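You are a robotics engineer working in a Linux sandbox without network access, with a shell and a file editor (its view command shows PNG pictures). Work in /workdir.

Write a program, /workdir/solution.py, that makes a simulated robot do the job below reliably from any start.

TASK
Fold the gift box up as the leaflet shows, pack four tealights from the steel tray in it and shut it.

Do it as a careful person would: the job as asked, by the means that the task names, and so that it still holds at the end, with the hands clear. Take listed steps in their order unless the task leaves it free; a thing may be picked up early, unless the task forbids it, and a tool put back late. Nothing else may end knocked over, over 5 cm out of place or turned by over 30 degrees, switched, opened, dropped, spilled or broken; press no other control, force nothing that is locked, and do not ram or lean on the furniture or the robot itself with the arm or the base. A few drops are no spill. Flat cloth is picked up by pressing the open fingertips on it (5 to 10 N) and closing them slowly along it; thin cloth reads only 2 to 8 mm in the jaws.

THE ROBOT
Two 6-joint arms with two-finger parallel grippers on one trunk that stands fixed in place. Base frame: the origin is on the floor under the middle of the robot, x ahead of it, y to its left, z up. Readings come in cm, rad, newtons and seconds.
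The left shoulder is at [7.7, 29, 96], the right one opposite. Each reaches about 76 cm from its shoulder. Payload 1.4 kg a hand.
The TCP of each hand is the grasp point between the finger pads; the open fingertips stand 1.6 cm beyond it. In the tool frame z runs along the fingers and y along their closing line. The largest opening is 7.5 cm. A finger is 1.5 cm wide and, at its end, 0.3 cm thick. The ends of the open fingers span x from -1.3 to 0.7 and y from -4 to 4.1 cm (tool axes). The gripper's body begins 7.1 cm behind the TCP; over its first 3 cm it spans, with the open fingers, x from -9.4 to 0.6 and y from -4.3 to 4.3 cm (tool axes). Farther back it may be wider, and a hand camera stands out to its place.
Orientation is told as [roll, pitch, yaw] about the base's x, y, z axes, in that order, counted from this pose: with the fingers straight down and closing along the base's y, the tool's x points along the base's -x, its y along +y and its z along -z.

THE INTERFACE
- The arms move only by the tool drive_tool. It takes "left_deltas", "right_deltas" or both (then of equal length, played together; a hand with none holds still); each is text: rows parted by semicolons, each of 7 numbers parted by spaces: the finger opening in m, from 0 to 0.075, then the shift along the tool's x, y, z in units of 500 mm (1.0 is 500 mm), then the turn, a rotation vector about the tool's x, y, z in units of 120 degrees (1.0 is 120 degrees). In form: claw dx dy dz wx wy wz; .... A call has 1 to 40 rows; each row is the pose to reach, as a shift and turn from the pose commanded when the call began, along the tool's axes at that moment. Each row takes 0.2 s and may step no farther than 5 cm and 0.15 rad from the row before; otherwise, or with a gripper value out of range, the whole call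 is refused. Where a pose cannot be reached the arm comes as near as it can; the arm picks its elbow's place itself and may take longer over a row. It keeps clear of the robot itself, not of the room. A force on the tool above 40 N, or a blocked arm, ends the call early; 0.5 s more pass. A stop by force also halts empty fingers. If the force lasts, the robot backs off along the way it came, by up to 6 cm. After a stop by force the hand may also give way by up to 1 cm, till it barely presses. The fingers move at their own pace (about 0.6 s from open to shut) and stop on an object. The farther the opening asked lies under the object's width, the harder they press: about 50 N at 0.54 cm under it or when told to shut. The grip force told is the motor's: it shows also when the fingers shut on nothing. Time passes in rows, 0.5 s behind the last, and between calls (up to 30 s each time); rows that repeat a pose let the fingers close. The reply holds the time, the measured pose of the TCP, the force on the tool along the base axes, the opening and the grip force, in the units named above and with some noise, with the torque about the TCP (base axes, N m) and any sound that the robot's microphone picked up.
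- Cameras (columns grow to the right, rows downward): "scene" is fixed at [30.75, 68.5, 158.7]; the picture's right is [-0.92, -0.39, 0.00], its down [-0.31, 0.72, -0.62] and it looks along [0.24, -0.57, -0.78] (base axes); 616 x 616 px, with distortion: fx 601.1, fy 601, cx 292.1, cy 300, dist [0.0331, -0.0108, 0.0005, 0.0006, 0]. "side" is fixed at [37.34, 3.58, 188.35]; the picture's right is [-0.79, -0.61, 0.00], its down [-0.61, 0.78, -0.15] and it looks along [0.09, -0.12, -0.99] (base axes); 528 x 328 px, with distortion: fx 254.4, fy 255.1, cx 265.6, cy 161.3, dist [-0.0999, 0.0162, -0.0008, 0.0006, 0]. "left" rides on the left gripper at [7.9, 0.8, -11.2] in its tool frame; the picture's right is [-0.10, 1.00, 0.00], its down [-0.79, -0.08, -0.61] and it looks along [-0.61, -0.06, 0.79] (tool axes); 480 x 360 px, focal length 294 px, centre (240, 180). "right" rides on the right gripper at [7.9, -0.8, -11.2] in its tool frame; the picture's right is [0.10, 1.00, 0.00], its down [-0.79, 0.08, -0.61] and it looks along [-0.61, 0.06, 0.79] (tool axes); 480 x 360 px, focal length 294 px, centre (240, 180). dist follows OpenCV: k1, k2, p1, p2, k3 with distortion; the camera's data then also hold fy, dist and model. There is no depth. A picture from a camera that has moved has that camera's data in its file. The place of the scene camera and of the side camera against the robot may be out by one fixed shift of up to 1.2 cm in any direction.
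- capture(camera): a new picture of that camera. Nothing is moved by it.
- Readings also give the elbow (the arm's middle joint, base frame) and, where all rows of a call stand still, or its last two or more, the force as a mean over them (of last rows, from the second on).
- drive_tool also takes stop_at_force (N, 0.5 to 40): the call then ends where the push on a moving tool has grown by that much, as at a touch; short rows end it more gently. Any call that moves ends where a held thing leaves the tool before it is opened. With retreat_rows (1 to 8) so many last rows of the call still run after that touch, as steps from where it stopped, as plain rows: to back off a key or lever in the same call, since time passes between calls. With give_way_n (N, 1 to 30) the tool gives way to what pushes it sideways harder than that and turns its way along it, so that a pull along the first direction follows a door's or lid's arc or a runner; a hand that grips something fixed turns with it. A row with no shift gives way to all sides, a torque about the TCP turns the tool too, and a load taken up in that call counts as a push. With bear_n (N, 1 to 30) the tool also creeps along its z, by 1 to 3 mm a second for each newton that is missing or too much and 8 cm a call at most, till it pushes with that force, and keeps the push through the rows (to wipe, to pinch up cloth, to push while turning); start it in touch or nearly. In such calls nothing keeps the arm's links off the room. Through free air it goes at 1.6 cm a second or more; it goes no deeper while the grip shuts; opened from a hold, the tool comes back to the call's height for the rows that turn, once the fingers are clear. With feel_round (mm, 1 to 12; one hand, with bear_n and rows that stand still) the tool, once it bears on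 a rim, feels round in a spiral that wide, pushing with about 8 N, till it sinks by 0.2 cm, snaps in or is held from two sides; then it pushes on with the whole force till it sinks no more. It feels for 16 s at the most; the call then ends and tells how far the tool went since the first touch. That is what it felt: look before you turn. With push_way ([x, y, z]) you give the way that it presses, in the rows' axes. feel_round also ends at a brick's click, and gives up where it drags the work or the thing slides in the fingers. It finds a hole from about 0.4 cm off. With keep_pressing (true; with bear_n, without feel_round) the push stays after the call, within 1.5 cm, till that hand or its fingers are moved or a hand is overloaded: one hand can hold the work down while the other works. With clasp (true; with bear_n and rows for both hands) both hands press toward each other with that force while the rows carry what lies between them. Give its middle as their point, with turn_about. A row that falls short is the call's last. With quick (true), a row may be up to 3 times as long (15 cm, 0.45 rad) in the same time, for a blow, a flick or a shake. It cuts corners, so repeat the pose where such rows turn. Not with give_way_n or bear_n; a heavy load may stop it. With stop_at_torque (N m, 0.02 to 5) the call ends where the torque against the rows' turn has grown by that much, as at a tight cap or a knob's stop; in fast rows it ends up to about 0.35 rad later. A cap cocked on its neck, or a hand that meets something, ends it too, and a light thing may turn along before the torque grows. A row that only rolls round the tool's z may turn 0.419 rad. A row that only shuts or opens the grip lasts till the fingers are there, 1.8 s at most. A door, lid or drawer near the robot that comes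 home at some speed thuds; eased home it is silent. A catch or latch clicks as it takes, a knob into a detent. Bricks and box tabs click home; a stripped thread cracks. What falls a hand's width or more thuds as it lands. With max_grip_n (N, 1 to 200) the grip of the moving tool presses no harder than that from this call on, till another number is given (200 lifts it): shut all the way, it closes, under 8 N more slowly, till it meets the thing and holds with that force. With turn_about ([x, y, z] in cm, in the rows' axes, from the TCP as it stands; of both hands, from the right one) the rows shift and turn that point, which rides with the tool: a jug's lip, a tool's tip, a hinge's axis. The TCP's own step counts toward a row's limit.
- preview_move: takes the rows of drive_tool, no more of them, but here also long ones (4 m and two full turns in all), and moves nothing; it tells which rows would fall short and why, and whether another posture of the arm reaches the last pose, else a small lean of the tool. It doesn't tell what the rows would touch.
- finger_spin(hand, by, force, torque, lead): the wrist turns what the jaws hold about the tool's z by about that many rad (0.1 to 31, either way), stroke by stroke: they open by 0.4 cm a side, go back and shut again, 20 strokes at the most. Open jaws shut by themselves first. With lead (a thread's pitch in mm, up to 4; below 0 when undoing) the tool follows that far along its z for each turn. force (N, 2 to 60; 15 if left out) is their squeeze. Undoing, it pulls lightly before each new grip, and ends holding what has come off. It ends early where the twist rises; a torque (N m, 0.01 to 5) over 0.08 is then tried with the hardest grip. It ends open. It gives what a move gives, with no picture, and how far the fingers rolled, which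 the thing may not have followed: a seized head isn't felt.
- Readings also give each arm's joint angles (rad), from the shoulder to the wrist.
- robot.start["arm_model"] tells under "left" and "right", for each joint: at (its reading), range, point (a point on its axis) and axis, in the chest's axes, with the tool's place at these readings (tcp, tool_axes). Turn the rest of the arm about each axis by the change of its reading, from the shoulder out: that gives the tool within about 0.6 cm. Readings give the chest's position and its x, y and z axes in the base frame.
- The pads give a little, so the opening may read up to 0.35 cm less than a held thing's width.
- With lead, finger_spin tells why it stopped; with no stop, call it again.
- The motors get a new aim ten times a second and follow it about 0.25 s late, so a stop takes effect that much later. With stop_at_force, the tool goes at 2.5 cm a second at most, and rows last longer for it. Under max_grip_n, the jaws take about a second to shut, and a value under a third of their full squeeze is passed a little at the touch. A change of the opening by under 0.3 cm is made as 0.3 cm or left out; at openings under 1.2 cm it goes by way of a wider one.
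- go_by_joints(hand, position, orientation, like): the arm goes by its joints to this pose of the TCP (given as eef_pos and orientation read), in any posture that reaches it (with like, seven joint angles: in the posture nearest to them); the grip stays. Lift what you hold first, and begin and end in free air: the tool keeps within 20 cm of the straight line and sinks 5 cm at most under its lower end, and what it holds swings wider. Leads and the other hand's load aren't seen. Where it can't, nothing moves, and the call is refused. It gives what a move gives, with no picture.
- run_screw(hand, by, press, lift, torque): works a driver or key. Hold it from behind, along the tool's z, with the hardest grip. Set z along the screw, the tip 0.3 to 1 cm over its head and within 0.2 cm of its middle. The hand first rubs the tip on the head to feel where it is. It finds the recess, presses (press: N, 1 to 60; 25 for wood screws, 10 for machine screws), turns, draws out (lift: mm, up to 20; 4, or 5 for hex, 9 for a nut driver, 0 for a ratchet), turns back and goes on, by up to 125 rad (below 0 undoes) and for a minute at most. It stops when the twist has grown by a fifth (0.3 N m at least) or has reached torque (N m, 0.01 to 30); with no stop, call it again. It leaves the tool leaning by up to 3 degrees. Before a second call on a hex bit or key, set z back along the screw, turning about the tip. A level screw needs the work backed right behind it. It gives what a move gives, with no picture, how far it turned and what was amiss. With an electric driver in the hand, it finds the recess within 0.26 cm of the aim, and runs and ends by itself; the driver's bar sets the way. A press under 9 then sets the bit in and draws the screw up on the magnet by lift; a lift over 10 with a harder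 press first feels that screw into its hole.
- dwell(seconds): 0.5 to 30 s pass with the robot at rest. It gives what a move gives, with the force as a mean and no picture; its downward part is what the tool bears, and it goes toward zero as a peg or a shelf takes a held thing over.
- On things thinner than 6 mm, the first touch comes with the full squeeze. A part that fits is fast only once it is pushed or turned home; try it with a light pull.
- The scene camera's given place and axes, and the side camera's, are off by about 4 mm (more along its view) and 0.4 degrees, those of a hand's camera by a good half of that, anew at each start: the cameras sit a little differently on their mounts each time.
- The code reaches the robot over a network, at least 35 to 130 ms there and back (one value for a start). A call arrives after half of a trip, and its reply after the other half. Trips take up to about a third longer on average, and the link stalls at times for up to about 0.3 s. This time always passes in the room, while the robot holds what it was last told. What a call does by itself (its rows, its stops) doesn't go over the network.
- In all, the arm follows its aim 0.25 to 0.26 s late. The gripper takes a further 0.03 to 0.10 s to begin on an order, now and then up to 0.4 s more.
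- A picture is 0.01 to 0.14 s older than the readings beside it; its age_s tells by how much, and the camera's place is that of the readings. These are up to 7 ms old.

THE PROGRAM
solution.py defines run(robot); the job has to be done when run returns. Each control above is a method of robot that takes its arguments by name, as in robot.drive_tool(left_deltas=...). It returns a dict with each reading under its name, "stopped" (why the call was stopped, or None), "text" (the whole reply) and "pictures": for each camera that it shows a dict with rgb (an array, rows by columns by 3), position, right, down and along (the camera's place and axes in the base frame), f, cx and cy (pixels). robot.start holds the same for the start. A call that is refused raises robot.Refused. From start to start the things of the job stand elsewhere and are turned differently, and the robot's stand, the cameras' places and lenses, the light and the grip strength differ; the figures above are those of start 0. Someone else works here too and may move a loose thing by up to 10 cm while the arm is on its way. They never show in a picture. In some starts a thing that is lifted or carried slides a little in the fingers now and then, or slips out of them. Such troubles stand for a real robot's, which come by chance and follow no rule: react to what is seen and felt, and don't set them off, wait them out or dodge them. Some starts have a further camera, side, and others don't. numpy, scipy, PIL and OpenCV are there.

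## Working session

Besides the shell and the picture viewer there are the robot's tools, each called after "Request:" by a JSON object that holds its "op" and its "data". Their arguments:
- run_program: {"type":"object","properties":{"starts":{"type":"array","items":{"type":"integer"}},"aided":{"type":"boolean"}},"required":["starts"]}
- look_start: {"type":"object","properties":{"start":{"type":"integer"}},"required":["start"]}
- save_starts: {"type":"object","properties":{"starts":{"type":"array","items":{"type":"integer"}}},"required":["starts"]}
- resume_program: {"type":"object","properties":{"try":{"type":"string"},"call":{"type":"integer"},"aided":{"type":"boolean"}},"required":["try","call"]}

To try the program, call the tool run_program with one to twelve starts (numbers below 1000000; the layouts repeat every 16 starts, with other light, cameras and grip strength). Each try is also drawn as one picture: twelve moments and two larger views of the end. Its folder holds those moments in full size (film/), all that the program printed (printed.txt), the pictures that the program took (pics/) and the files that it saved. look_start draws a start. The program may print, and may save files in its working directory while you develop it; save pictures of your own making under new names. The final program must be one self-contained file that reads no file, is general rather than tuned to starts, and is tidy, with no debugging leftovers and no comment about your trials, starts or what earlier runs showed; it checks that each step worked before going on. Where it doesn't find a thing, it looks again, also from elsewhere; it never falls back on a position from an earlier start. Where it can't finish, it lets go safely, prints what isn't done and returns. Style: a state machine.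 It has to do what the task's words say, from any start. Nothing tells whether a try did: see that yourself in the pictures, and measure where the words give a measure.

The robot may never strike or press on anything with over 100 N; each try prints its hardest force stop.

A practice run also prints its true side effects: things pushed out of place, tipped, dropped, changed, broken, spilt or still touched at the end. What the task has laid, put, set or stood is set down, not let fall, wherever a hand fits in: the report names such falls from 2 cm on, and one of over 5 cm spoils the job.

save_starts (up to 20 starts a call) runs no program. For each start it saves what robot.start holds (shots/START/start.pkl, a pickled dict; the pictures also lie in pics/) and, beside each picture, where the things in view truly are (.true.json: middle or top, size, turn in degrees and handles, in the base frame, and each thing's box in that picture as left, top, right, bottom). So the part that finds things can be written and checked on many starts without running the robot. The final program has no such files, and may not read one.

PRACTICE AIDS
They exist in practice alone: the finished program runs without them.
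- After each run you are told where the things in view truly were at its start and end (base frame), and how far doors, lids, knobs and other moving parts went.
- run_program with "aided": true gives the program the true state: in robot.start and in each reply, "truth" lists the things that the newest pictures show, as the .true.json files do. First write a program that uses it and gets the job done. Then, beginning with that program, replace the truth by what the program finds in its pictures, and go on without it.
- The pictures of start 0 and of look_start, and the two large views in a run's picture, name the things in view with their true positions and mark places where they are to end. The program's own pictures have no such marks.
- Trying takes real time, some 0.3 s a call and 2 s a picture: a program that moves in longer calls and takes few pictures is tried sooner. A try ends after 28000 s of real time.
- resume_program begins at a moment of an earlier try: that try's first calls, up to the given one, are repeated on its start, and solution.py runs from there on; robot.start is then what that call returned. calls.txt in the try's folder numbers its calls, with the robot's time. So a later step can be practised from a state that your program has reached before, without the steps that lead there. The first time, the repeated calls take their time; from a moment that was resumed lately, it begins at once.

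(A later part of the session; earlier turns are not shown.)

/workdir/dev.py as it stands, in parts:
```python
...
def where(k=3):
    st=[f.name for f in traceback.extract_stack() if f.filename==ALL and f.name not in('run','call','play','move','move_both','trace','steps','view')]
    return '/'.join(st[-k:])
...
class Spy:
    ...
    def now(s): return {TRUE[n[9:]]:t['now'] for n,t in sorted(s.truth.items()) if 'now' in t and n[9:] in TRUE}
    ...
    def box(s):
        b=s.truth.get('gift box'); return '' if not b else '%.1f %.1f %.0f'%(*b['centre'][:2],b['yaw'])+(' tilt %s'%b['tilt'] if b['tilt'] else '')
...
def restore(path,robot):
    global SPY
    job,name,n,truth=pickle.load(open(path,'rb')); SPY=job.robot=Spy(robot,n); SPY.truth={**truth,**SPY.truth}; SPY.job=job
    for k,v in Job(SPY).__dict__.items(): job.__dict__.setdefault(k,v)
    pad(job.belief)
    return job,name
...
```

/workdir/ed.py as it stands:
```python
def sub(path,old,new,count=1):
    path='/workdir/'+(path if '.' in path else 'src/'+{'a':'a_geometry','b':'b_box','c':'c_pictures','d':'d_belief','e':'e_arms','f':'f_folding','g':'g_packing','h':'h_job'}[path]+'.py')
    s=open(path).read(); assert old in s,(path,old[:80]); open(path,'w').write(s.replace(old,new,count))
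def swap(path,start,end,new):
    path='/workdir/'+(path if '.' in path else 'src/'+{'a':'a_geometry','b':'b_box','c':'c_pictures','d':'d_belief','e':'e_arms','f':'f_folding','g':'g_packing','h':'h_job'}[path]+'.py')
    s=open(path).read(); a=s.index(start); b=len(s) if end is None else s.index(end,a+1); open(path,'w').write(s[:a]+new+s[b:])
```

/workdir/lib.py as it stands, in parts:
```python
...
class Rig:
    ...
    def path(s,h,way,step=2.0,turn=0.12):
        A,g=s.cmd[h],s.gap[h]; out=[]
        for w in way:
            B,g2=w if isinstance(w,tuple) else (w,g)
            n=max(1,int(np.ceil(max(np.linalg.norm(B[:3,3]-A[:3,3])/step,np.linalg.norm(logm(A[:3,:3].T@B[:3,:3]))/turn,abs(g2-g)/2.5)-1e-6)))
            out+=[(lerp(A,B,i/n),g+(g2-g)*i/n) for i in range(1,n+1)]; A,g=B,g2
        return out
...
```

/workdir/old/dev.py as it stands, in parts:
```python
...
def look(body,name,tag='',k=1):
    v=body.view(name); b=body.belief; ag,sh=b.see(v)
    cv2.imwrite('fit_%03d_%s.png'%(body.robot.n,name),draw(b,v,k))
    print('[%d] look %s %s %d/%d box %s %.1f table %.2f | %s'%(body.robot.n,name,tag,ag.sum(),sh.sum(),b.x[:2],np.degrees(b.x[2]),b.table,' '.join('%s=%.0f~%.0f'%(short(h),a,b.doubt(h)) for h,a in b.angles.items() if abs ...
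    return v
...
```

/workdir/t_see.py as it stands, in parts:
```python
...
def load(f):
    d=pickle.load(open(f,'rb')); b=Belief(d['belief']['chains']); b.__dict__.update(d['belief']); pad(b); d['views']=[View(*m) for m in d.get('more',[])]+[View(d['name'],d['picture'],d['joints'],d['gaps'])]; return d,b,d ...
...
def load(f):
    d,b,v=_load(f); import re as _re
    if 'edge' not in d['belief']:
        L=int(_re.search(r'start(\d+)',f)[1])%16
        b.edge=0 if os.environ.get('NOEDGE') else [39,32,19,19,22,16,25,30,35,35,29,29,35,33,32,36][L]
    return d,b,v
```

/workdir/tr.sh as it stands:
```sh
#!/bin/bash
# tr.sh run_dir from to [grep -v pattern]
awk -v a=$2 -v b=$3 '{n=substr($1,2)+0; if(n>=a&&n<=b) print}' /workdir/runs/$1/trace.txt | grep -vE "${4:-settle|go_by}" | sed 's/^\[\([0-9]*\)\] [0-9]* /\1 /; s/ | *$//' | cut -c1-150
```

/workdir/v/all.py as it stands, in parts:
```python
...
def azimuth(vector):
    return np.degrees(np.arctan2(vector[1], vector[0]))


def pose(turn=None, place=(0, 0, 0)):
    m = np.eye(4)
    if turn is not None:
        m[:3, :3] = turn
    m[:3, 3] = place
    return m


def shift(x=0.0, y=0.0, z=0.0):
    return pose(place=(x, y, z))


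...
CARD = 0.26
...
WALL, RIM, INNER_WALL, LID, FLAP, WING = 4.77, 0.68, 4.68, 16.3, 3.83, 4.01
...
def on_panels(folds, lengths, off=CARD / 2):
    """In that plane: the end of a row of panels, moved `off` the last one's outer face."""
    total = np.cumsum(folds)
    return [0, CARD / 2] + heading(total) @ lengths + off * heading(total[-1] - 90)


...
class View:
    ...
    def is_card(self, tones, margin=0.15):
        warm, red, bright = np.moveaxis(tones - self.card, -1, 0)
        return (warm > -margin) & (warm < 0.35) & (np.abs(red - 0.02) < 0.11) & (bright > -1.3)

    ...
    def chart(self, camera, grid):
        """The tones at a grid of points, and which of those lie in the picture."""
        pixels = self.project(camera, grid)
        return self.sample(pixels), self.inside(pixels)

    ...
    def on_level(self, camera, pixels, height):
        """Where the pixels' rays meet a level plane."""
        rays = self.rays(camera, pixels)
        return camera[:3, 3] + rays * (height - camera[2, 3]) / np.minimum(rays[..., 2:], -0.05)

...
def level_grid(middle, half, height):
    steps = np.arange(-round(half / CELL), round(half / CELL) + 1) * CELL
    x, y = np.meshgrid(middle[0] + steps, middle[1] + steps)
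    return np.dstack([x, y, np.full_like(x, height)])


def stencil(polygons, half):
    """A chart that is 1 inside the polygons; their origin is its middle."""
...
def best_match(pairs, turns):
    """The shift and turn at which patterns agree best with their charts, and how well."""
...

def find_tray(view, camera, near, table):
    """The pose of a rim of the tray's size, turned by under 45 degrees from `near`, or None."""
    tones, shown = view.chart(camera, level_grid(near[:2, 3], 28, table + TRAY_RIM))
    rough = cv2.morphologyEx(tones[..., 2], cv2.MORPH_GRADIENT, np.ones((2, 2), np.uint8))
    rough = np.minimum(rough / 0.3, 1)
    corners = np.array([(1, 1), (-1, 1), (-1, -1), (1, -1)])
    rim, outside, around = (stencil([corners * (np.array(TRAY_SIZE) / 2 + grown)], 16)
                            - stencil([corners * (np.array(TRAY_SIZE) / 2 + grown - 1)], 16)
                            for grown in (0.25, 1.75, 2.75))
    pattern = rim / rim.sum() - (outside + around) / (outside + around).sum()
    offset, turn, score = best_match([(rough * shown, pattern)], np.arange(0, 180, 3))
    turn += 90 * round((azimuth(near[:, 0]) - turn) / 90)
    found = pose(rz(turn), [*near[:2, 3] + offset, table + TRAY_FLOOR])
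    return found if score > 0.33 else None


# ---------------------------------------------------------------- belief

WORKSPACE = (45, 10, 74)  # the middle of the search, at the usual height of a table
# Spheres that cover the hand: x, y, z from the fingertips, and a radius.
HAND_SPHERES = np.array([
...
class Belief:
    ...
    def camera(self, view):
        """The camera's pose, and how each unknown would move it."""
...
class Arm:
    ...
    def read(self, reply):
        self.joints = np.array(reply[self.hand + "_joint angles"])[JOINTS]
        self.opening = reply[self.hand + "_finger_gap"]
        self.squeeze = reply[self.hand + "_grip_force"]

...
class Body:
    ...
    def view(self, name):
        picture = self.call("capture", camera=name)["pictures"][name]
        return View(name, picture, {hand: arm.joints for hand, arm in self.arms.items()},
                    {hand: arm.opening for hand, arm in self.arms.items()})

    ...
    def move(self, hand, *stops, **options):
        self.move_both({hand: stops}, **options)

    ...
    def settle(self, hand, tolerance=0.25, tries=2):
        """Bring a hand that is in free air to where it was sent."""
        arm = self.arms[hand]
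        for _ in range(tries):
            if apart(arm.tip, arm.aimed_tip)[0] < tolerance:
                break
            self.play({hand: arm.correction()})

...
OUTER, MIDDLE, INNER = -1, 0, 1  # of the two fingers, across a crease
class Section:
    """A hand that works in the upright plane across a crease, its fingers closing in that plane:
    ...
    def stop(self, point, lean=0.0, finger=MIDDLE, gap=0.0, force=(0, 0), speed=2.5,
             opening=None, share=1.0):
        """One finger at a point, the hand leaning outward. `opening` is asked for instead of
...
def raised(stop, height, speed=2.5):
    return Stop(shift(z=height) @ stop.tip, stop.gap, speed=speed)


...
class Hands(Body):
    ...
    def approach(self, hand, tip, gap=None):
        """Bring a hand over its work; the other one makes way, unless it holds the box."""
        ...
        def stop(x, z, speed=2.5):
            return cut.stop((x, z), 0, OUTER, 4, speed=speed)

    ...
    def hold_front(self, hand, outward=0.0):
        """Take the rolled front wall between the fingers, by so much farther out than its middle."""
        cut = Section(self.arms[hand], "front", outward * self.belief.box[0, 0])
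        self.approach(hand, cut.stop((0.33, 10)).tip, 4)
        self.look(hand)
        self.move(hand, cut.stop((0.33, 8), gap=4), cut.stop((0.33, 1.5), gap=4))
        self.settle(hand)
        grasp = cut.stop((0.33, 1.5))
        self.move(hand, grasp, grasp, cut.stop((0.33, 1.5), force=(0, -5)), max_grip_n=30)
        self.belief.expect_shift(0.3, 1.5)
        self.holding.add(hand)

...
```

View /workdir/v/m.png

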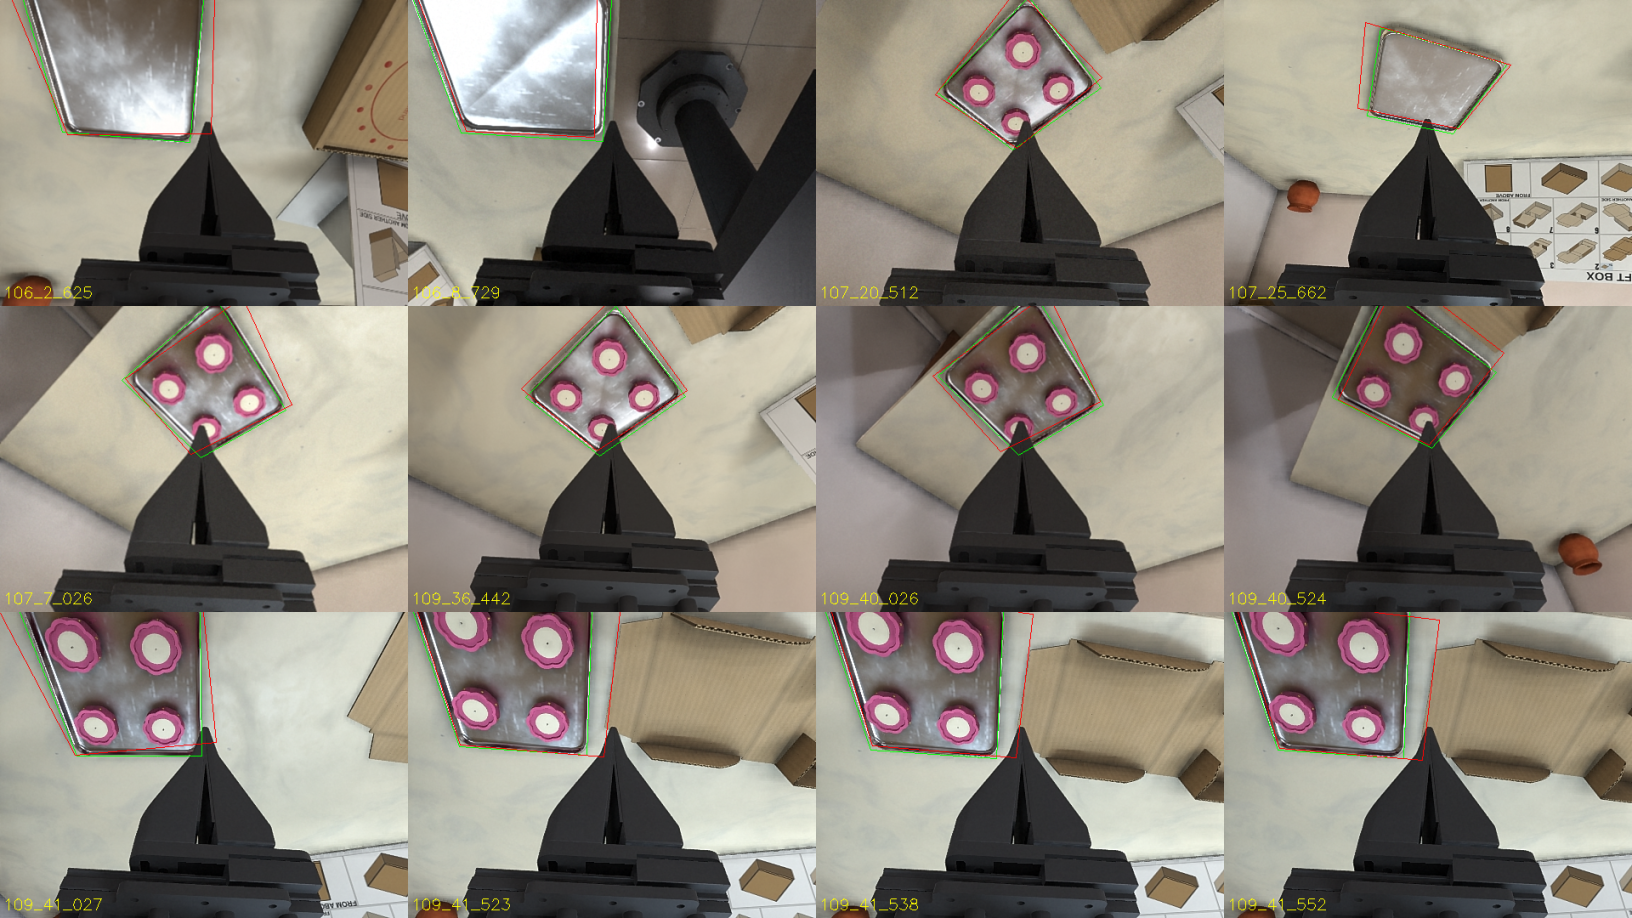

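```bash
cd /workdir; cat > e5.py <<'E'
from ed import *
swap('c','def find_tray(view',None,'''def find_tray(view, camera, near, table):
    """The pose of a rim of the tray's size, turned by under 45 degrees from `near`, or None."""
    tones, shown = view.chart(camera, level_grid(near[:2, 3], 28, table + TRAY_RIM))
    if shown.sum() < 500:
        return None
    card = view.is_card(tones) & (tones[..., 2] > view.card[2] - 0.3)
    plain = np.median(tones[shown & (~card | card[shown].all()) & (tones[..., 2] >= np.median(tones[shown, 2]))], 0)
    odd = np.linalg.norm((tones - plain) / (0.12, 0.08, 0.6), axis=-1) * ~card
    rough = cv2.morphologyEx(tones[..., 2], cv2.MORPH_GRADIENT, np.ones((2, 2), np.uint8)) / 0.3
    steel = (np.minimum(odd, 1) + np.minimum(rough, 1)) / 2 - 0.5
    corners = np.array([(1, 1), (-1, 1), (-1, -1), (1, -1)])
    inside, outline, around = (stencil([corners * (np.array(TRAY_SIZE) / 2 + grown)], 16) for grown in (-1.1, -0.1, 0.9))
    pattern = (outline - inside) / (outline - inside).sum() - (around - outline) / (around - outline).sum()
    offset, turn, score = best_match([(steel * shown, pattern)], np.arange(0, 180, 2))
    turn += 90 * round((azimuth(near[:, 0]) - turn) / 90)
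    found = pose(rz(turn), [*near[:2, 3] + offset, table + TRAY_FLOOR])
    SCORES.append(score)
    return found if score > 0.2 else None
SCORES=[]
''')
E
python e5.py; echo "print(np.sort(G['SCORES']).round(2)[[0,1,2,3,5,10,50,100,-1]])" >> t_tray.py; time python t_tray.py; grep -n "^CELL" src/*.py
```

```text
107_13_767 [-1.5 -0.8  0. ] tab 74.3 | 107_25_662 [-1.4  0.   2. ] tab 74.3 | 109_44_506 [-1.1  0.8 -1. ] tab 74.6 | 109_45_596 [0.7 1.9 1. ] tab 74.4 | 109_45_599 [0.7 1.4 1. ] tab 74.4 | 109_45_611 [0.1 1.4 1. ] tab 74.4 | 
 195 6 rms [0.51 0.58 1.08] mean [-0.29  0.4   0.11]
[0.26 0.27 0.27 0.28 0.29 0.3  0.33 0.37 0.49]
src/c_pictures.py:209:CELL = 0.5  # the side of a chart's cell
real	0m13.379s
user	0m13.521s
sys	0m0.056s
```

```bash
cd /workdir; cat > t_tray2.py <<'E'
from t_see import *
src=''.join(open(f).read() for f in sorted(glob.glob('src/*.py'))); G={}; exec(src,G)
for f in sorted(glob.glob('runs/109_*/looks/[0-9]*.pkl'))[::22]:
    d,b,v=load(f)
    if v.name not in HANDS: continue
    cam=b.camera(v)[0]; p=v.on_level(cam,np.array([240.,100]),b.table)
    if p[1]<-12: continue
    G['find_tray'](G['View'](d['name'],d['picture'],None,None),cam,shift(*p),b.table)
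print(np.sort(G['SCORES']).round(2))
E
python t_tray2.py; sed -n '/== raise_front_wall/,$p' runs/109_start46/log.txt | cut -c1-150 | head -12;  ./tr.sh 109_start46 225 260 "approach|look" | cut -c1-140; for s in 33 34 36 37 39 40 41 44 45 46 47; do echo $s $(grep -c "== raise_front_wall" runs/109_start$s/log.txt) $(grep -m1 lift_front runs/109_start$s/log.txt| cut -c1-60); done
```

```text
[0.1  0.1  0.11 0.11 0.12 0.12 0.12 0.14 0.14 0.15 0.15 0.15 0.16 0.16 0.16 0.16 0.16 0.17 0.18 0.18 0.18 0.19 0.21 0.21 0.22 0.23 0.24 0.24 0.26]
== raise_front_wall (call 222, t 405, real 426)
[227] lift_front le 97/86 x1 box 0.7 -0.7 1 z0.4 |
[234] lift_front le 222/210 x3 box 0.4 -0.3 1 z0.3 |
== raise_front_wall (call 234, t 424, real 448)
[238] lift_front le 106/95 x1 box 0.3 -0.3 1 z0.3 |
[246] lift_front le 224/208 x3 box 0.4 -0.3 1 z0.3 |
== raise_front_wall (call 246, t 443, real 468)
[250] lift_front le 97/89 x1 box 0.3 -0.4 1 z0.3 |
[257] lift_front le 224/210 x3 box 0.4 -0.2 1 z0.3 |
== raise_front_wall (call 257, t 461, real 488)
[261] lift_front le 99/91 x1 box 0.4 -0.3 1 z0.3 |
[270] lift_front le 218/211 x3 box 0.4 -0.3 1 z0.3 |
228 raise_front_wall/lift_front l -0.0,-16.2,3.1 err -0.0,0.1,0.2 g7.5 N0 F2
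229 raise_front_wall/lift_front l 0.4,-11.3,8.5 err 0.4,2.2,0.5 g7.5 N0 F3
230 lift_front/wait dwell
231 raise_front_wall/lift_front l -0.3,-16.0,12.1 err -0.3,0.3,0.1 g7.5 N0 F2
239 raise_front_wall/lift_front l 0.5,-16.3,3.0 err 0.5,-0.1,0.1 g7.5 N0 F3
240 lift_front/settle l 0.1,-16.2,2.8 err 0.1,0.1,-0.2 g7.5 N0 F5
241 raise_front_wall/lift_front l 0.3,-11.1,8.6 err 0.3,2.3,0.6 g7.5 N0 F3 |  | 40.9 8.1 178
242 lift_front/wait dwell
243 raise_front_wall/lift_front l -0.4,-16.1,11.9 err -0.4,0.2,-0.1 g7.5 N0 F4
251 raise_front_wall/lift_front l 0.2,-16.2,3.0 err 0.2,0.0,0.0 g7.5 N0 F2
252 raise_front_wall/lift_front l 0.4,-11.2,8.6 err 0.4,2.3,0.6 g7.5 N0 F3
253 lift_front/wait dwell
254 raise_front_wall/lift_front l -0.3,-16.2,11.8 err -0.3,0.1,-0.2 g7.5 N0 F2
33 4 [206] lift_front le 97/87 x1 box 0.4 -0.0 1 z0.3 |
34 6 [215] lift_front ri 103/85 x1 box 0.2 0.3 -0 z0.4 |
36 4 [207] lift_front le 97/90 x1 box 0.0 -0.0 0 z0.2 |
37 4 [210] lift_front le 96/82 x1 box 0.3 -0.1 -0 z0.3 |
39 12 [322] lift_front le 96/83 x1 box 0.2 -0.3 1 z0.5 |
40 6 [232] lift_front le 98/88 x1 box 0.2 -0.2 0 z0.4 |
41 5 [249] lift_front le 92/87 x1 box 0.2 -0.1 1 z0.3 |
44 6 [229] lift_front le 94/85 x1 box 0.5 -0.3 -0 z0.4 |
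45 6 [263] lift_front ri 82/86 x1 box -0.4 0.4 -0 z0.5 |
46 13 [227] lift_front le 97/86 x1 box 0.7 -0.7 1 z0.4 |
47 5 [244] lift_front le 87/81 x1 box 0.3 -0.1 1 z0.3 |
```

```bash
cd /workdir; python - <<'E'
from ed import *
sub('c','    SCORES.append(score)\n','')
sub('c','''0.2 else None
SCORES=[]
''','''0.23 else None
''')
sub('f','''        self.approach(hand, cut.stop((0.33, 10)).tip, 4)
        self.look(hand)
        self.move(hand, cut.stop((0.33, 8), gap=4), cut.stop((0.33, 1.5), gap=4))''','''        self.approach(hand, Section(self.arms[hand], "front").stop((0.33, 10)).tip, 4)
        self.look(hand)
        self.move(hand, cut.stop((0.33, 8), gap=4), cut.stop((0.33, 1.5), gap=4))''')
E
sed -i '$d' t_tray.py; sed -n 1,75p dev.py | cut -c1-220; sed -n 118,140p dev.py; ls runs/109_start46/cp | head -12 | tr '\n' ' '; ls runs/109_start39/cp | tr '\n' ' '
```

```text
"""Development wrapper (not part of the solution)."""
import glob, pickle, os, sys, time, traceback
SRC=''.join(open(f).read() for f in sorted(glob.glob('/workdir/src/*.py')))
START=int(os.getcwd().split('start')[-1]) if 'start' in os.getcwd() else -1
ALL=os.path.abspath('all.py') if START>=0 else '/workdir/v/all.py'
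open(ALL,'w').write(SRC)
exec(compile(SRC,ALL,'exec'),globals())
np.set_printoptions(linewidth=220,suppress=True,precision=2)
TRUE={'front wall':'front','wall top':'rim','inner wall':'inner','back wall':'back','lid':'lid','lid flap':'flap','right side':'side+','left side':'side-','right front ear':'front ear+','left front ear':'front ear-','rig
def short(n): return n.replace('front ear','fe').replace('back ear','be').replace('side','s').replace('wing','w').replace('front','fr').replace('inner','in').replace('back','bk').replace('flap','fl')
def where(k=3):
    st=[f.name for f in traceback.extract_stack() if f.filename==ALL and f.name not in('run','call','play','move','move_both','trace','steps','view')]
    return '/'.join(st[-k:])
class Enough(BaseException): pass
class Spy:
    """Wraps the robot: counts calls, keeps the truth."""
    def __init__(s,robot,n=0):
        s.r=robot; s.start=robot.start; s.Refused=robot.Refused; s.n=n; s.truth={}; s.lights=[]; s.last=robot.start; s.job=None; s.before={}
        s.trace=open('trace.txt','w',buffering=1); s.note(robot.start); s.picture=None
    def note(s,r):
        if 't' in r: s.last=r
        for t in r.get('truth') or []: s.truth[t['name']]=dict(t,n=s.n)
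        if r.get('truth'): s.lights=[t for t in r['truth'] if t['name']=='tealight']
        txt=[l for l in r.get('text','').split('\n') if l.strip() and not l.startswith(('t:','left_','right_','chest','truth')) and 'so far' not in l and 'picture' not in l and 'joints allow' not in l and l.strip()!='tak
        if txt or r.get('stopped'): print('   [%d] %s !!'%(s.n,where(2)),[t[:170].replace('; the commanded pose is now the measured one','') for t in txt] or r.get('stopped'))
    def __getattr__(s,k):
        def f(**a):
            s.n+=1; r=getattr(s.r,k)(**a); s.note(r)
            if k=='capture': s.picture=r['pictures'][a['camera']]
            elif s.job is not None:
                line='[%d] %.0f %s'%(s.n,s.last['t'],where(2))+('' if k=='drive_tool' else ' '+k[:5]); I=inverse(s.job.belief.box); g=lambda v:','.join('%.1f'%x for x in v)
                line=line.replace('press_down','pd').replace('fold_up/','')
                for h in HANDS:
                    if h+'_deltas' in a or a.get('hand')==h:
                        arm=s.job.arms[h]; arm.read(r); p=(I@arm.tip)[:3,3]; d=(I@arm.aimed_tip)[:3,3]
                        line+=' %s %s err %s g%.1f N%.0f F%.0f'%(h[0],g(p),g(p-d),arm.opening,arm.squeeze,np.linalg.norm(r[h+'_force']))
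                now=s.now(); ch=' '.join('%s=%.0f'%(short(h),v) for h,v in now.items() if abs(v-s.before.get(h,0))>0.9); s.before.update({h:v for h,v in now.items() if abs(v-s.before.get(h,0))>0.9})
                b=s.box(); print(line,'|',ch,*(['|',b] if b!=s.before.get('box') else []),file=s.trace); s.before['box']=b
            return r
        return f
    def now(s): return {TRUE[n[9:]]:t['now'] for n,t in sorted(s.truth.items()) if 'now' in t and n[9:] in TRUE}
    def fresh(s,h): return any(TRUE.get(n[9:])==h and t['n']==s.n for n,t in s.truth.items())
    def box(s):
        b=s.truth.get('gift box'); return '' if not b else '%.1f %.1f %.0f'%(*b['centre'][:2],b['yaw'])+(' tilt %s'%b['tilt'] if b['tilt'] else '')
def draw(belief,view,k=1):
    im=cv2.resize(view.rgb[:,:,::-1],None,fx=k,fy=k,interpolation=cv2.INTER_CUBIC).copy()
    e,idx,_,noise=belief.edge_rows(view)
    if len(idx):
        off,ok=view.find_edges(*e,4); ok&=np.abs(off)<0.6*noise+0.6
        for a,c,o in zip(e[0],e[2],ok): cv2.circle(im,tuple(((a+.5)*k*8).astype(int)-4),9,[(0,160,0),(255,0,0),(0,255,255),(255,255,0)][c] if o else (0,0,255),-1,cv2.LINE_AA,3)
    return im
def compare(b,now,box,said=None,fresh=lambda h:True):
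    out=''
    if box: out='box %.1f %.1f %.0f z%.1f |'%(*(b.x[:2]-box['centre'][:2]),wrap(np.degrees(b.x[2])-box['yaw']),b.table-74)
    for h,a in b.angles.items():
        t=now.get(h); bad=t is not None and fresh(h) and abs(a-t)>(6 if h not in('rim','inner') else 15)
        if (bad or abs(a-(said or {}).get(h,0))>4):
            out+=' %s=%.0f~%.0f'%(short(h),a,b.doubt(h))+('' if t is None else '(%.0f%s)'%(t,'' if fresh(h) else '?'))+'*'*int(bad)
            if said is not None: said[h]=a
    return out
_see,_fit,_view=Belief.see,Belief.fit,Body.view
SAID={}; SPY=None; FITS=[]
def fit(self,view):
    r=_fit(self,view); FITS.append((r[0].sum(),r[1].sum())); return r
def see(self,*views):
    if SPY is None: return _see(self,*views)
    os.makedirs('looks',exist_ok=True); FITS.clear(); spy=SPY; view=views[-1]; n=view.n
    pickle.dump(dict(name=view.name,picture=view.picture,joints=view.joints,gaps=view.gaps,more=[(v.name,v.picture,v.joints,v.gaps) for v in views[:-1]],belief={k:v for k,v in self.__dict__.items()},now=view.now,fresh=vi
    t=time.process_time(); ok=_see(self,*views); best=max(FITS,key=lambda f:f[0]-.6*f[1])
    cv2.imwrite('looks/%03d.jpg'%n,np.hstack([draw(self,v) for v in views if v.rgb.shape==view.rgb.shape]))
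    print('[%d] %s %s %d/%d x%d%s'%(n,where(2).replace('/look',''),view.name[0:2],*best,len(FITS),'' if ok else ' LOST'),compare(self,view.now,spy.truth.get('gift box'),SAID,lambda h:any(h in v.fresh for v in views)))
    return ok
def view(self,name):
    v=_view(self,name); v.n=SPY.n; v.picture=SPY.picture; v.now=SPY.now(); v.fresh=[h for h in HINGES if SPY.fresh(h)]; return v
Belief.see,Belief.fit,Body.view=see,fit,view
    print('END',state and state.__name__,'call',spy.n,'t %.0f real %.0f'%(spy.last['t'],time.time()-t0),' '.join('%s=%.0f'%(short(h),v) for h,v in spy.now().items()),'|',spy.box())
def begin(robot):
    global SPY
    SPY=Spy(robot); job=SPY.job=Job(SPY); return job
if START>=0: sys.stdout=open('log.txt','w',buffering=1)
def at_look(run,n,robot):
    """Resume at call n-1 of a run, where call n was a look."""
    cps=[p for p in sorted(glob.glob('/workdir/runs/%s/cp/*.pkl'%run),key=lambda p:int(os.path.basename(p).split('_')[0])) if int(os.path.basename(p).split('_')[0])<n]
    job,name=restore(cps[-1],robot); SPY.n=n-1
    look=pickle.load(open('/workdir/runs/%s/looks/%03d.pkl'%(run,n),'rb')); job.belief.__dict__.update(look['belief']); pad(job.belief)
    for h,arm in job.arms.items():
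        arm.read(robot.start); arm.recount(); arm.chain=job.belief.chains[h] if hasattr(job.belief,'chains') else arm.chain
    job.parked.discard(look['name'])
    return job,name
000_find_things.pkl 007_move_tray_aside.pkl 024_move_tray_aside.pkl 027_raise_first_side.pkl 057_raise_far_side.pkl 121_raise_near_side.pkl 157_fold_front_ears.pkl 222_raise_front_wall.pkl 234_raise_front_wall.pkl 246_raise_front_wall.pkl 257_raise_front_wall.pkl 270_raise_front_wall.pkl 000_find_things.pkl 007_move_tray_aside.pkl 025_move_tray_aside.pkl 028_raise_first_side.pkl 100_raise_far_side.pkl 216_raise_near_side.pkl 252_fold_front_ears.pkl 317_raise_front_wall.pkl 331_raise_front_wall.pkl 343_raise_front_wall.pkl 356_raise_front_wall.pkl 369_raise_front_wall.pkl 381_raise_front_wall.pkl 392_raise_front_wall.pkl 404_raise_front_wall.pkl 415_raise_front_wall.pkl 426_raise_front_wall.pkl 437_raise_front_wall.pkl 462_raise_front_wall.pkl 462_roll_front_wall.pkl 490_fold_back_ears.pkl 490_roll_front_wall.pkl 547_raise_wings.pkl 641_raise_flap.pkl 659_raise_flap.pkl 706_pack.pkl 727_pack.pkl 742_pack.pkl 761_pack.pkl 776_pack.pkl 797_pack.pkl 818_pack.pkl 821_raise_lid.pkl 832_raise_lid.pkl 857_raise_lid.pkl 871_raise_lid.pkl 
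```

```bash
cd /workdir; cat > solution.py <<'E'
import sys; sys.path.insert(0,'/workdir')
import dev; from dev import *
def run(robot):
    job,name=dev.restore('/workdir/runs/109_start46/cp/222_raise_front_wall.pkl',robot); spy=job.robot
    self=job; hand=job.front_hand; arm=job.arms[hand]
    cut=Section(arm,'front'); self.approach(hand,cut.stop((-6,11)).tip,7.5); self.look(hand)
    def st(tag):
        n=spy.now(); print('  ',tag,'out',cut.where(OUTER),'in',cut.where(INNER),'lean %.1f'%cut.lean,'F',np.array(spy.last[hand+'_force']),'| %.1f %.1f %.1f'%(n['front'],n['rim'],n['inner']))
    def trial(lean,push,top,verbose,down=(5,12,2)):
        def at_end(fold,force,off=0.0,speed=1.0):
            point=on_panels([fold],[WALL+RIM+INNER_WALL+off],-CARD/2)
            return cut.stop(point,lean+0.7*fold,OUTER,7.5,force,speed)
        self.move(hand,raised(at_end(0,(0,0),1.2),2.5,2)); self.settle(hand)
        parts=[[at_end(0,(0,-down[0]),1.2)],[at_end(0,(1,-down[0]),speed=0.6)],[at_end(0,(push,-down[1]))]*2,[at_end(0,(push,-down[2]))]*3,[at_end(top,(push,-1.5))]]
        if verbose:
            for i,p in enumerate(parts): self.move(hand,*p); st(i)
        else: self.move(hand,*sum(parts,[]))
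        st('lean %d push %.1f %s'%(lean,push,down))
        self.move(hand,at_end(2,(2,0)),at_end(2,(0,0),2),raised(at_end(2,(0,0),2),2.5))
    trial(3,7,11,True); trial(10,7,11,True)
    for lean in (3,6,10,15,20,-1):
        for push in (4,7):
            trial(lean,push,11,False)
E
```

```text
(no output)
```

Request:
{"op": "resume_program", "data": {"try": "runs/109_start46", "call": 222, "aided": true}}

```text
start 46: the program ran to its end; ended at 518 s after 67 calls; force stops 0; side effects: gift tray was pushed out of place; gift is still touched; picture: runs/110_start46/film.png
truly, at the start (base frame, cm): gift box middle [46.1, 42.2, 74.1], turned 170.0 degrees; tealight middle [47.8, -9.2, 75.4], turned 147.0 degrees; gift box inside top [46.1, 42.1, 74.3], turned 170.0 degrees; tealight middle [36.0, -12.3, 75.4], turned -153.0 degrees; tealight middle [42.8, -16.8, 75.4], turned -173.0 degrees; tealight middle [40.9, -4.8, 75.4], turned 167.0 degrees; gift box right back ear middle [33.9, 33.1, 74.1], turned to 0.0 degrees (shut 90.0, open 0.0); gift box back wall middle [44.3, 31.3, 74.1], turned to -0.0 degrees (shut 90.0, open 0.0); gift box right side middle [35.7, 44.0, 74.1], turned to 0.0 degrees (shut 90.0, open 0.0); gift box right lid wing middle [33.0, 22.2, 74.1], turned to 0.0 degrees (shut 90.0, open 0.0); gift box lid middle [42.5, 20.9, 74.1], turned to 0.0 degrees (shut 90.0, open 0.0); gift box left back ear middle [54.7, 29.6, 74.1], turned to 0.0 degrees (shut 90.0, open 0.0); gift box left side middle [56.6, 40.4, 74.1], turned to 0.0 degrees (shut 90.0, open 0.0); gift box right front ear middle [37.6, 55.1, 74.1], turned to -0.0 degrees (shut 90.0, open 0.0); gift box left lid wing middle [51.9, 19.0, 74.1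], turned to 0.0 degrees (shut 90.0, open 0.0); gift box front wall middle [48.0, 53.1, 74.1], turned to -0.0 degrees (shut 90.0, open 0.0)
truly, at the end (base frame, cm): gift box middle [40.9, 8.2, 74.1], turned 179.0 degrees; tealight middle [46.1, -35.1, 75.4], turned 179.0 degrees; gift box inside top [40.9, 8.0, 74.3], turned 179.0 degrees; tealight middle [37.8, -44.0, 75.4], turned -121.0 degrees; tealight middle [46.0, -44.1, 75.4], turned -141.0 degrees; tealight middle [37.9, -35.0, 75.4], turned -161.0 degrees; gift box back wall middle [40.6, -2.9, 74.1], turned to 0.0 degrees (shut 90.0, open 0.0); gift box inner wall middle [41.3, 24.7, 74.2], turned to 0.0 degrees (shut 90.0, open 0.0); gift box wall top middle [41.3, 22.0, 74.2], turned to -0.0 degrees (shut 90.0, open 0.0); gift box front wall middle [41.2, 19.3, 74.2], turned to -0.0 degrees (shut 90.0, open 0.0); gift box right back ear middle [31.9, -2.5, 76.5], turned to -11.4 degrees (shut 90.0, open 0.0); gift box right side middle [32.7, 8.4, 76.6], turned to 88.3 degrees (shut 90.0, open 0.0); gift box left front ear middle [46.5, 16.5, 76.7], turned to 88.3 degrees (shut 90.0, open 0.0); gift box right front ear middle [35.8, 16.7, 76.6], turned to 90.0 degrees (shut 90.0, open 0.0); gift box left back ear middle [49.4, -3.0, 76.5], turned to -12.2 degrees (shut 90.0, open 0.0); gift box left side middle [49.2, 8.0, 76.6], turned to 87.9 degrees (shut 90.0, open 0.0)
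truly, parts that move: gift box right back ear turns from 90 (shut) to 0 (open) degrees: 0 at the start, -27.8 to 0 on the way, -11.4 at the end; gift box back wall turns from 90 (shut) to 0 (open) degrees: -0 at the start, -0.5 to 0.8 on the way, 0 at the end; gift box right side turns from 90 (shut) to 0 (open) degrees: 0 at the start, 0 to 147.8 on the way, 88.3 at the end; gift box right lid wing turns from 90 (shut) to 0 (open) degrees: 0 at the start, 0 to 0.2 on the way, 0.2 at the end; gift box lid turns from 90 (shut) to 0 (open) degrees: 0 at the start, 0 to 0.1 on the way, -0 at the end; gift box left back ear turns from 90 (shut) to 0 (open) degrees: 0 at the start, -29.8 to 0.1 on the way, -12.2 at the end; gift box left side turns from 90 (shut) to 0 (open) degrees: 0 at the start, 0 to 147.5 on the way, 87.9 at the end; gift box right front ear turns from 90 (shut) to 0 (open) degrees: -0 at the start, -27.7 to 151.7 on the way, 90 at the end
```

```bash
cd /workdir; cat $(ls -d runs/* | tail -1)/log.txt | cut -c1-170
```

```text
[227] look le 99/88 x1 box 0.7 -0.7 1 z0.4 | s+=89~2(88) fe+=90~1(90) be+=-12~2(-11) s-=89~1(88) fe-=88~1(88) be-=-12~2(-12)
   0 out [-11.39  -0.43] in [-3.89 -0.05] lean 2.9 F [ 0.1 -0.1  2.1] | 0.1 -0.0 -0.0
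   1 out [-9.82 -0.52] in [-2.32 -0.1 ] lean 3.2 F [-4.7  2.   0.8] | 0.1 -0.0 -0.0
   2 out [-8.47 -0.66] in [-1.01  0.21] lean 6.7 F [-1.8  4.6  6.2] | -0.0 -0.0 0.0
   3 out [-8.2  -0.44] in [-0.75  0.54] lean 7.4 F [-0.2  2.2  0.3] | -0.0 -0.0 0.0
   4 out [-6.54  1.87] in [0.63 4.11] lean 17.4 F [-0.6 -1.2 -2.2] | 0.0 -0.0 0.0
   lean 3 push 7.0 (5, 12, 2) out [-6.54  1.87] in [0.63 4.11] lean 17.4 F [-0.6 -1.2 -2.2] | 0.0 -0.0 0.0
   0 out [-11.41  -0.32] in [-4.01  0.96] lean 9.8 F [0.6 0.7 2.6] | 0.0 -0.0 0.0
   1 out [-9.94 -0.38] in [-2.54  0.92] lean 10.0 F [-3.7  0.9  1.9] | 0.0 -0.0 0.0
   2 out [-8.68 -0.64] in [-1.36  1.03] lean 12.8 F [-2.   1.6  4.5] | 0.0 -0.0 0.0
   3 out [-7.35 -0.3 ] in [-0.13  1.76] lean 15.9 F [-2.6  1.4  0. ] | 0.0 -0.0 0.0
   4 out [-6.69  2.21] in [0.15 5.3 ] lean 24.3 F [-0.3 -0.9 -3.3] | 0.0 -0.0 0.0
   lean 10 push 7.0 (5, 12, 2) out [-6.69  2.21] in [0.15 5.3 ] lean 24.3 F [-0.3 -0.9 -3.3] | 0.0 -0.0 0.0
   lean 3 push 4.0 (5, 12, 2) out [-8.12  1.79] in [-0.84  3.64] lean 14.3 F [-0.8 -0.6 -3.3] | 0.0 -0.0 0.0
   lean 3 push 7.0 (5, 12, 2) out [-6.71  2.06] in [0.45 4.3 ] lean 17.4 F [ 0.1  0.  -2.6] | -0.0 -0.0 0.0
   lean 6 push 4.0 (5, 12, 2) out [-8.2  1.9] in [-1.03  4.14] lean 17.4 F [-0.4 -2.  -3. ] | 0.0 -0.0 0.0
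   lean 6 push 7.0 (5, 12, 2) out [-6.6   2.17] in [0.45 4.79] lean 20.3 F [ 0.3  0.3 -3.2] | -0.0 -0.0 0.0
   lean 10 push 4.0 (5, 12, 2) out [-8.45  1.88] in [-1.45  4.6 ] lean 21.2 F [-0.4 -0.5 -1.9] | 0.0 -0.0 0.0
   lean 10 push 7.0 (5, 12, 2) out [-6.81  2.27] in [0.04 5.35] lean 24.2 F [-1.2 -1.2 -1.9] | -0.0 -0.0 0.0
   lean 15 push 4.0 (5, 12, 2) out [-8.24  1.97] in [-1.48  5.25] lean 26.0 F [-0.4 -0.9 -2.3] | 0.0 -0.0 0.0
   lean 15 push 7.0 (5, 12, 2) out [-6.8   2.35] in [-0.24  5.99] lean 29.0 F [-0.5 -1.1 -2.8] | -0.0 -0.0 0.0
   lean 20 push 4.0 (5, 12, 2) out [-8.35  1.96] in [-1.9   5.79] lean 30.7 F [-0.9 -0.9 -2.4] | -0.0 -0.0 0.0
   lean 20 push 7.0 (5, 12, 2) out [-6.86  2.44] in [-0.62  6.63] lean 33.9 F [ 0.4 -0.8 -2. ] | -0.0 -0.0 0.0
   lean -1 push 4.0 (5, 12, 2) out [-8.28  1.47] in [-0.89  2.8 ] lean 10.2 F [-0.8 -1.7 -3.7] | -0.0 -0.0 0.0
   lean -1 push 7.0 (5, 12, 2) out [-6.49  1.6 ] in [0.82 3.35] lean 13.5 F [ 0.9 -0.7 -2. ] | -0.0 -0.0 0.0
```

```bash
cd /workdir; cat > solution.py <<'E'
import sys; sys.path.insert(0,'/workdir')
import dev; from dev import *
def run(robot):
    job,name=dev.restore('/workdir/runs/109_start46/cp/222_raise_front_wall.pkl',robot); spy=job.robot
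    self=job; hand=job.front_hand; arm=job.arms[hand]; ims=[]
    cut=Section(arm,'front'); self.approach(hand,cut.stop((-6,11)).tip,7.5); self.look(hand)
    def st(tag):
        n=spy.now(); print('  ',tag,'out',cut.where(OUTER),'in',cut.where(INNER),'lean %.1f'%cut.lean,'F',np.array(spy.last[hand+'_force']),'| %.1f %.1f %.1f'%(n['front'],n['rim'],n['inner']),spy.box())
    def at_end(fold,force,off=0.0,speed=1.0,lean=3):
        point=on_panels([fold],[WALL+RIM+INNER_WALL+off],-CARD/2)
        return cut.stop(point,lean+0.7*fold,OUTER,7.5,force,speed)
    self.move(hand,raised(at_end(0,(0,0),1.2),2.5,2)); self.settle(hand)
    for f,off in [((0,-5),1.2),((0,-12),1.2),((2,-12),1.2),((2,-12),.6),((2,-12),0),((3,-12),0),((4,-12),0),((5,-12),0),((6,-12),0),((7,-12),0),((8,-12),0),((9,-12),0)]:
        self.move(hand,at_end(0,f,off)); st((f,off)); ims.append(self.view(hand).rgb[60:260,:,::-1])
    cv2.imwrite('/workdir/v/m.png',np.vstack([np.hstack(ims[i:i+3]) for i in range(0,12,3)]))
E
```

```text
(no output)
```

Request:
{"op": "resume_program", "data": {"try": "runs/109_start46", "call": 222, "aided": true}}

```text
start 46: the program ran to its end; ended at 425 s after 31 calls; force stops 0; side effects: gift tray was pushed out of place; gift is still touched; gift inner is still touched; picture: runs/111_start46/film.png
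truly, at the start (base frame, cm): gift box middle [46.1, 42.2, 74.1], turned 170.0 degrees; tealight middle [47.8, -9.2, 75.4], turned 147.0 degrees; gift box inside top [46.1, 42.1, 74.3], turned 170.0 degrees; tealight middle [36.0, -12.3, 75.4], turned -153.0 degrees; tealight middle [42.8, -16.8, 75.4], turned -173.0 degrees; tealight middle [40.9, -4.8, 75.4], turned 167.0 degrees; gift box right back ear middle [33.9, 33.1, 74.1], turned to 0.0 degrees (shut 90.0, open 0.0); gift box back wall middle [44.3, 31.3, 74.1], turned to -0.0 degrees (shut 90.0, open 0.0); gift box right side middle [35.7, 44.0, 74.1], turned to 0.0 degrees (shut 90.0, open 0.0); gift box right lid wing middle [33.0, 22.2, 74.1], turned to 0.0 degrees (shut 90.0, open 0.0); gift box lid middle [42.5, 20.9, 74.1], turned to 0.0 degrees (shut 90.0, open 0.0); gift box left back ear middle [54.7, 29.6, 74.1], turned to 0.0 degrees (shut 90.0, open 0.0); gift box left side middle [56.6, 40.4, 74.1], turned to 0.0 degrees (shut 90.0, open 0.0); gift box right front ear middle [37.6, 55.1, 74.1], turned to -0.0 degrees (shut 90.0, open 0.0); gift box left lid wing middle [51.9, 19.0, 74.1], turned to 0.0 degrees (shut 90.0, open 0.0); gift box front wall middle [48.0, 53.1, 74.1], turned to -0.0 degrees (shut 90.0, open 0.0)
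truly, at the end (base frame, cm): gift box middle [40.9, 8.0, 74.1], turned 178.0 degrees; tealight middle [46.1, -35.1, 75.4], turned 179.0 degrees; gift box inside top [40.9, 7.8, 74.3], turned 178.0 degrees; tealight middle [37.8, -44.0, 75.4], turned -121.0 degrees; tealight middle [46.0, -44.1, 75.4], turned -141.0 degrees; tealight middle [37.9, -35.0, 75.4], turned -161.0 degrees; gift box wall top middle [41.3, 21.8, 74.2], turned to -0.0 degrees (shut 90.0, open 0.0); gift box inner wall middle [41.4, 24.5, 74.1], turned to 0.0 degrees (shut 90.0, open 0.0); gift box back wall middle [40.5, -3.1, 74.1], turned to 0.0 degrees (shut 90.0, open 0.0); gift box front wall middle [41.2, 19.1, 74.2], turned to -0.0 degrees (shut 90.0, open 0.0); gift box right back ear middle [31.8, -2.7, 76.5], turned to -11.4 degrees (shut 90.0, open 0.0); gift box right front ear middle [35.8, 16.5, 76.6], turned to 90.0 degrees (shut 90.0, open 0.0); gift box left front ear middle [46.4, 16.3, 76.6], turned to 88.3 degrees (shut 90.0, open 0.0); gift box right side middle [32.7, 8.3, 76.6], turned to 88.4 degrees (shut 90.0, open 0.0); gift box left back ear middle [49.3, -3.2, 76.5], turned to -12.2 degrees (shut 90.0, open 0.0); gift box left side middle [49.1, 7.8, 76.6], turned to 88.3 degrees (shut 90.0, open 0.0)
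truly, parts that move: gift box right back ear turns from 90 (shut) to 0 (open) degrees: 0 at the start, -11.4 to 0 on the way, -11.4 at the end; gift box back wall turns from 90 (shut) to 0 (open) degrees: -0 at the start, -0 to -0 on the way, 0 at the end; gift box right side turns from 90 (shut) to 0 (open) degrees: 0 at the start, 0 to 88.4 on the way, 88.4 at the end; gift box right lid wing turns from 90 (shut) to 0 (open) degrees: 0 at the start, 0 to 0.2 on the way, 0.2 at the end; gift box lid turns from 90 (shut) to 0 (open) degrees: 0 at the start, 0 to 0 on the way, -0 at the end; gift box left back ear turns from 90 (shut) to 0 (open) degrees: 0 at the start, -12.2 to 0 on the way, -12.2 at the end; gift box left side turns from 90 (shut) to 0 (open) degrees: 0 at the start, 0 to 88.3 on the way, 88.3 at the end; gift box right front ear turns from 90 (shut) to 0 (open) degrees: -0 at the start, -0 to 90 on the way, 90 at the end
```

```bash
cd /workdir; cat $(ls -d runs/* | tail -1)/log.txt | cut -c1-170
```

```text
[227] look le 98/88 x1 box 0.7 -0.7 1 z0.4 | s+=89~2(88) fe+=90~1(90) be+=-12~2(-11) s-=89~1(88) fe-=88~1(88) be-=-12~2(-12)
   ((0, -5), 1.2) out [-11.37  -0.52] in [-3.87 -0.14] lean 2.9 F [ 0.3 -1.   2.6] | 0.1 -0.0 -0.0 40.9 8.0 178
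   ((0, -12), 1.2) out [-11.31  -0.99] in [-3.81 -0.62] lean 2.9 F [1.7 0.8 5.6] | 0.1 -0.0 -0.0 40.9 8.0 178
   ((2, -12), 1.2) out [-11.17  -1.  ] in [-3.67 -0.61] lean 3.0 F [ 1.5 -0.1  6.5] | 0.1 -0.0 -0.0 40.9 8.0 178
   ((2, -12), 0.6) out [-11.02  -1.  ] in [-3.52 -0.61] lean 3.0 F [-2.4  4.4  4.4] | 0.1 -0.0 -0.0 40.9 8.0 178
   ((2, -12), 0) out [-10.46  -1.01] in [-2.96 -0.65] lean 2.7 F [-4.4  2.6  4.7] | -0.0 0.0 0.0 40.9 8.0 178
   ((3, -12), 0) out [-10.38  -0.94] in [-2.88 -0.59] lean 2.7 F [-3.8  3.8  4.6] | -0.0 0.0 0.0 40.9 8.0 178
   ((4, -12), 0) out [-10.32  -0.93] in [-2.82 -0.56] lean 2.8 F [-1.4  3.9  5.3] | -0.0 0.0 0.0 40.9 8.0 178
   ((5, -12), 0) out [-10.22  -0.94] in [-2.72 -0.55] lean 2.9 F [-2.5  4.7  4.5] | -0.0 0.0 0.0 40.9 8.0 178
   ((6, -12), 0) out [-9.85 -0.92] in [-2.36 -0.44] lean 3.7 F [-3.3  6.   3.4] | -0.0 0.0 0.0 40.9 8.0 178
   ((7, -12), 0) out [-9.81 -0.93] in [-2.32 -0.43] lean 3.8 F [-1.   6.3  2.3] | -0.0 -0.0 0.0 40.9 8.0 178
   ((8, -12), 0) out [-9.81 -0.93] in [-2.32 -0.43] lean 3.8 F [-1.9  7.2  3.4] | -0.0 -0.0 0.0 40.9 8.0 178
   ((9, -12), 0) out [-9.75 -0.93] in [-2.25 -0.43] lean 3.8 F [2.1 8.2 4.2] | -0.0 -0.0 0.0 40.9 8.0 178
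```

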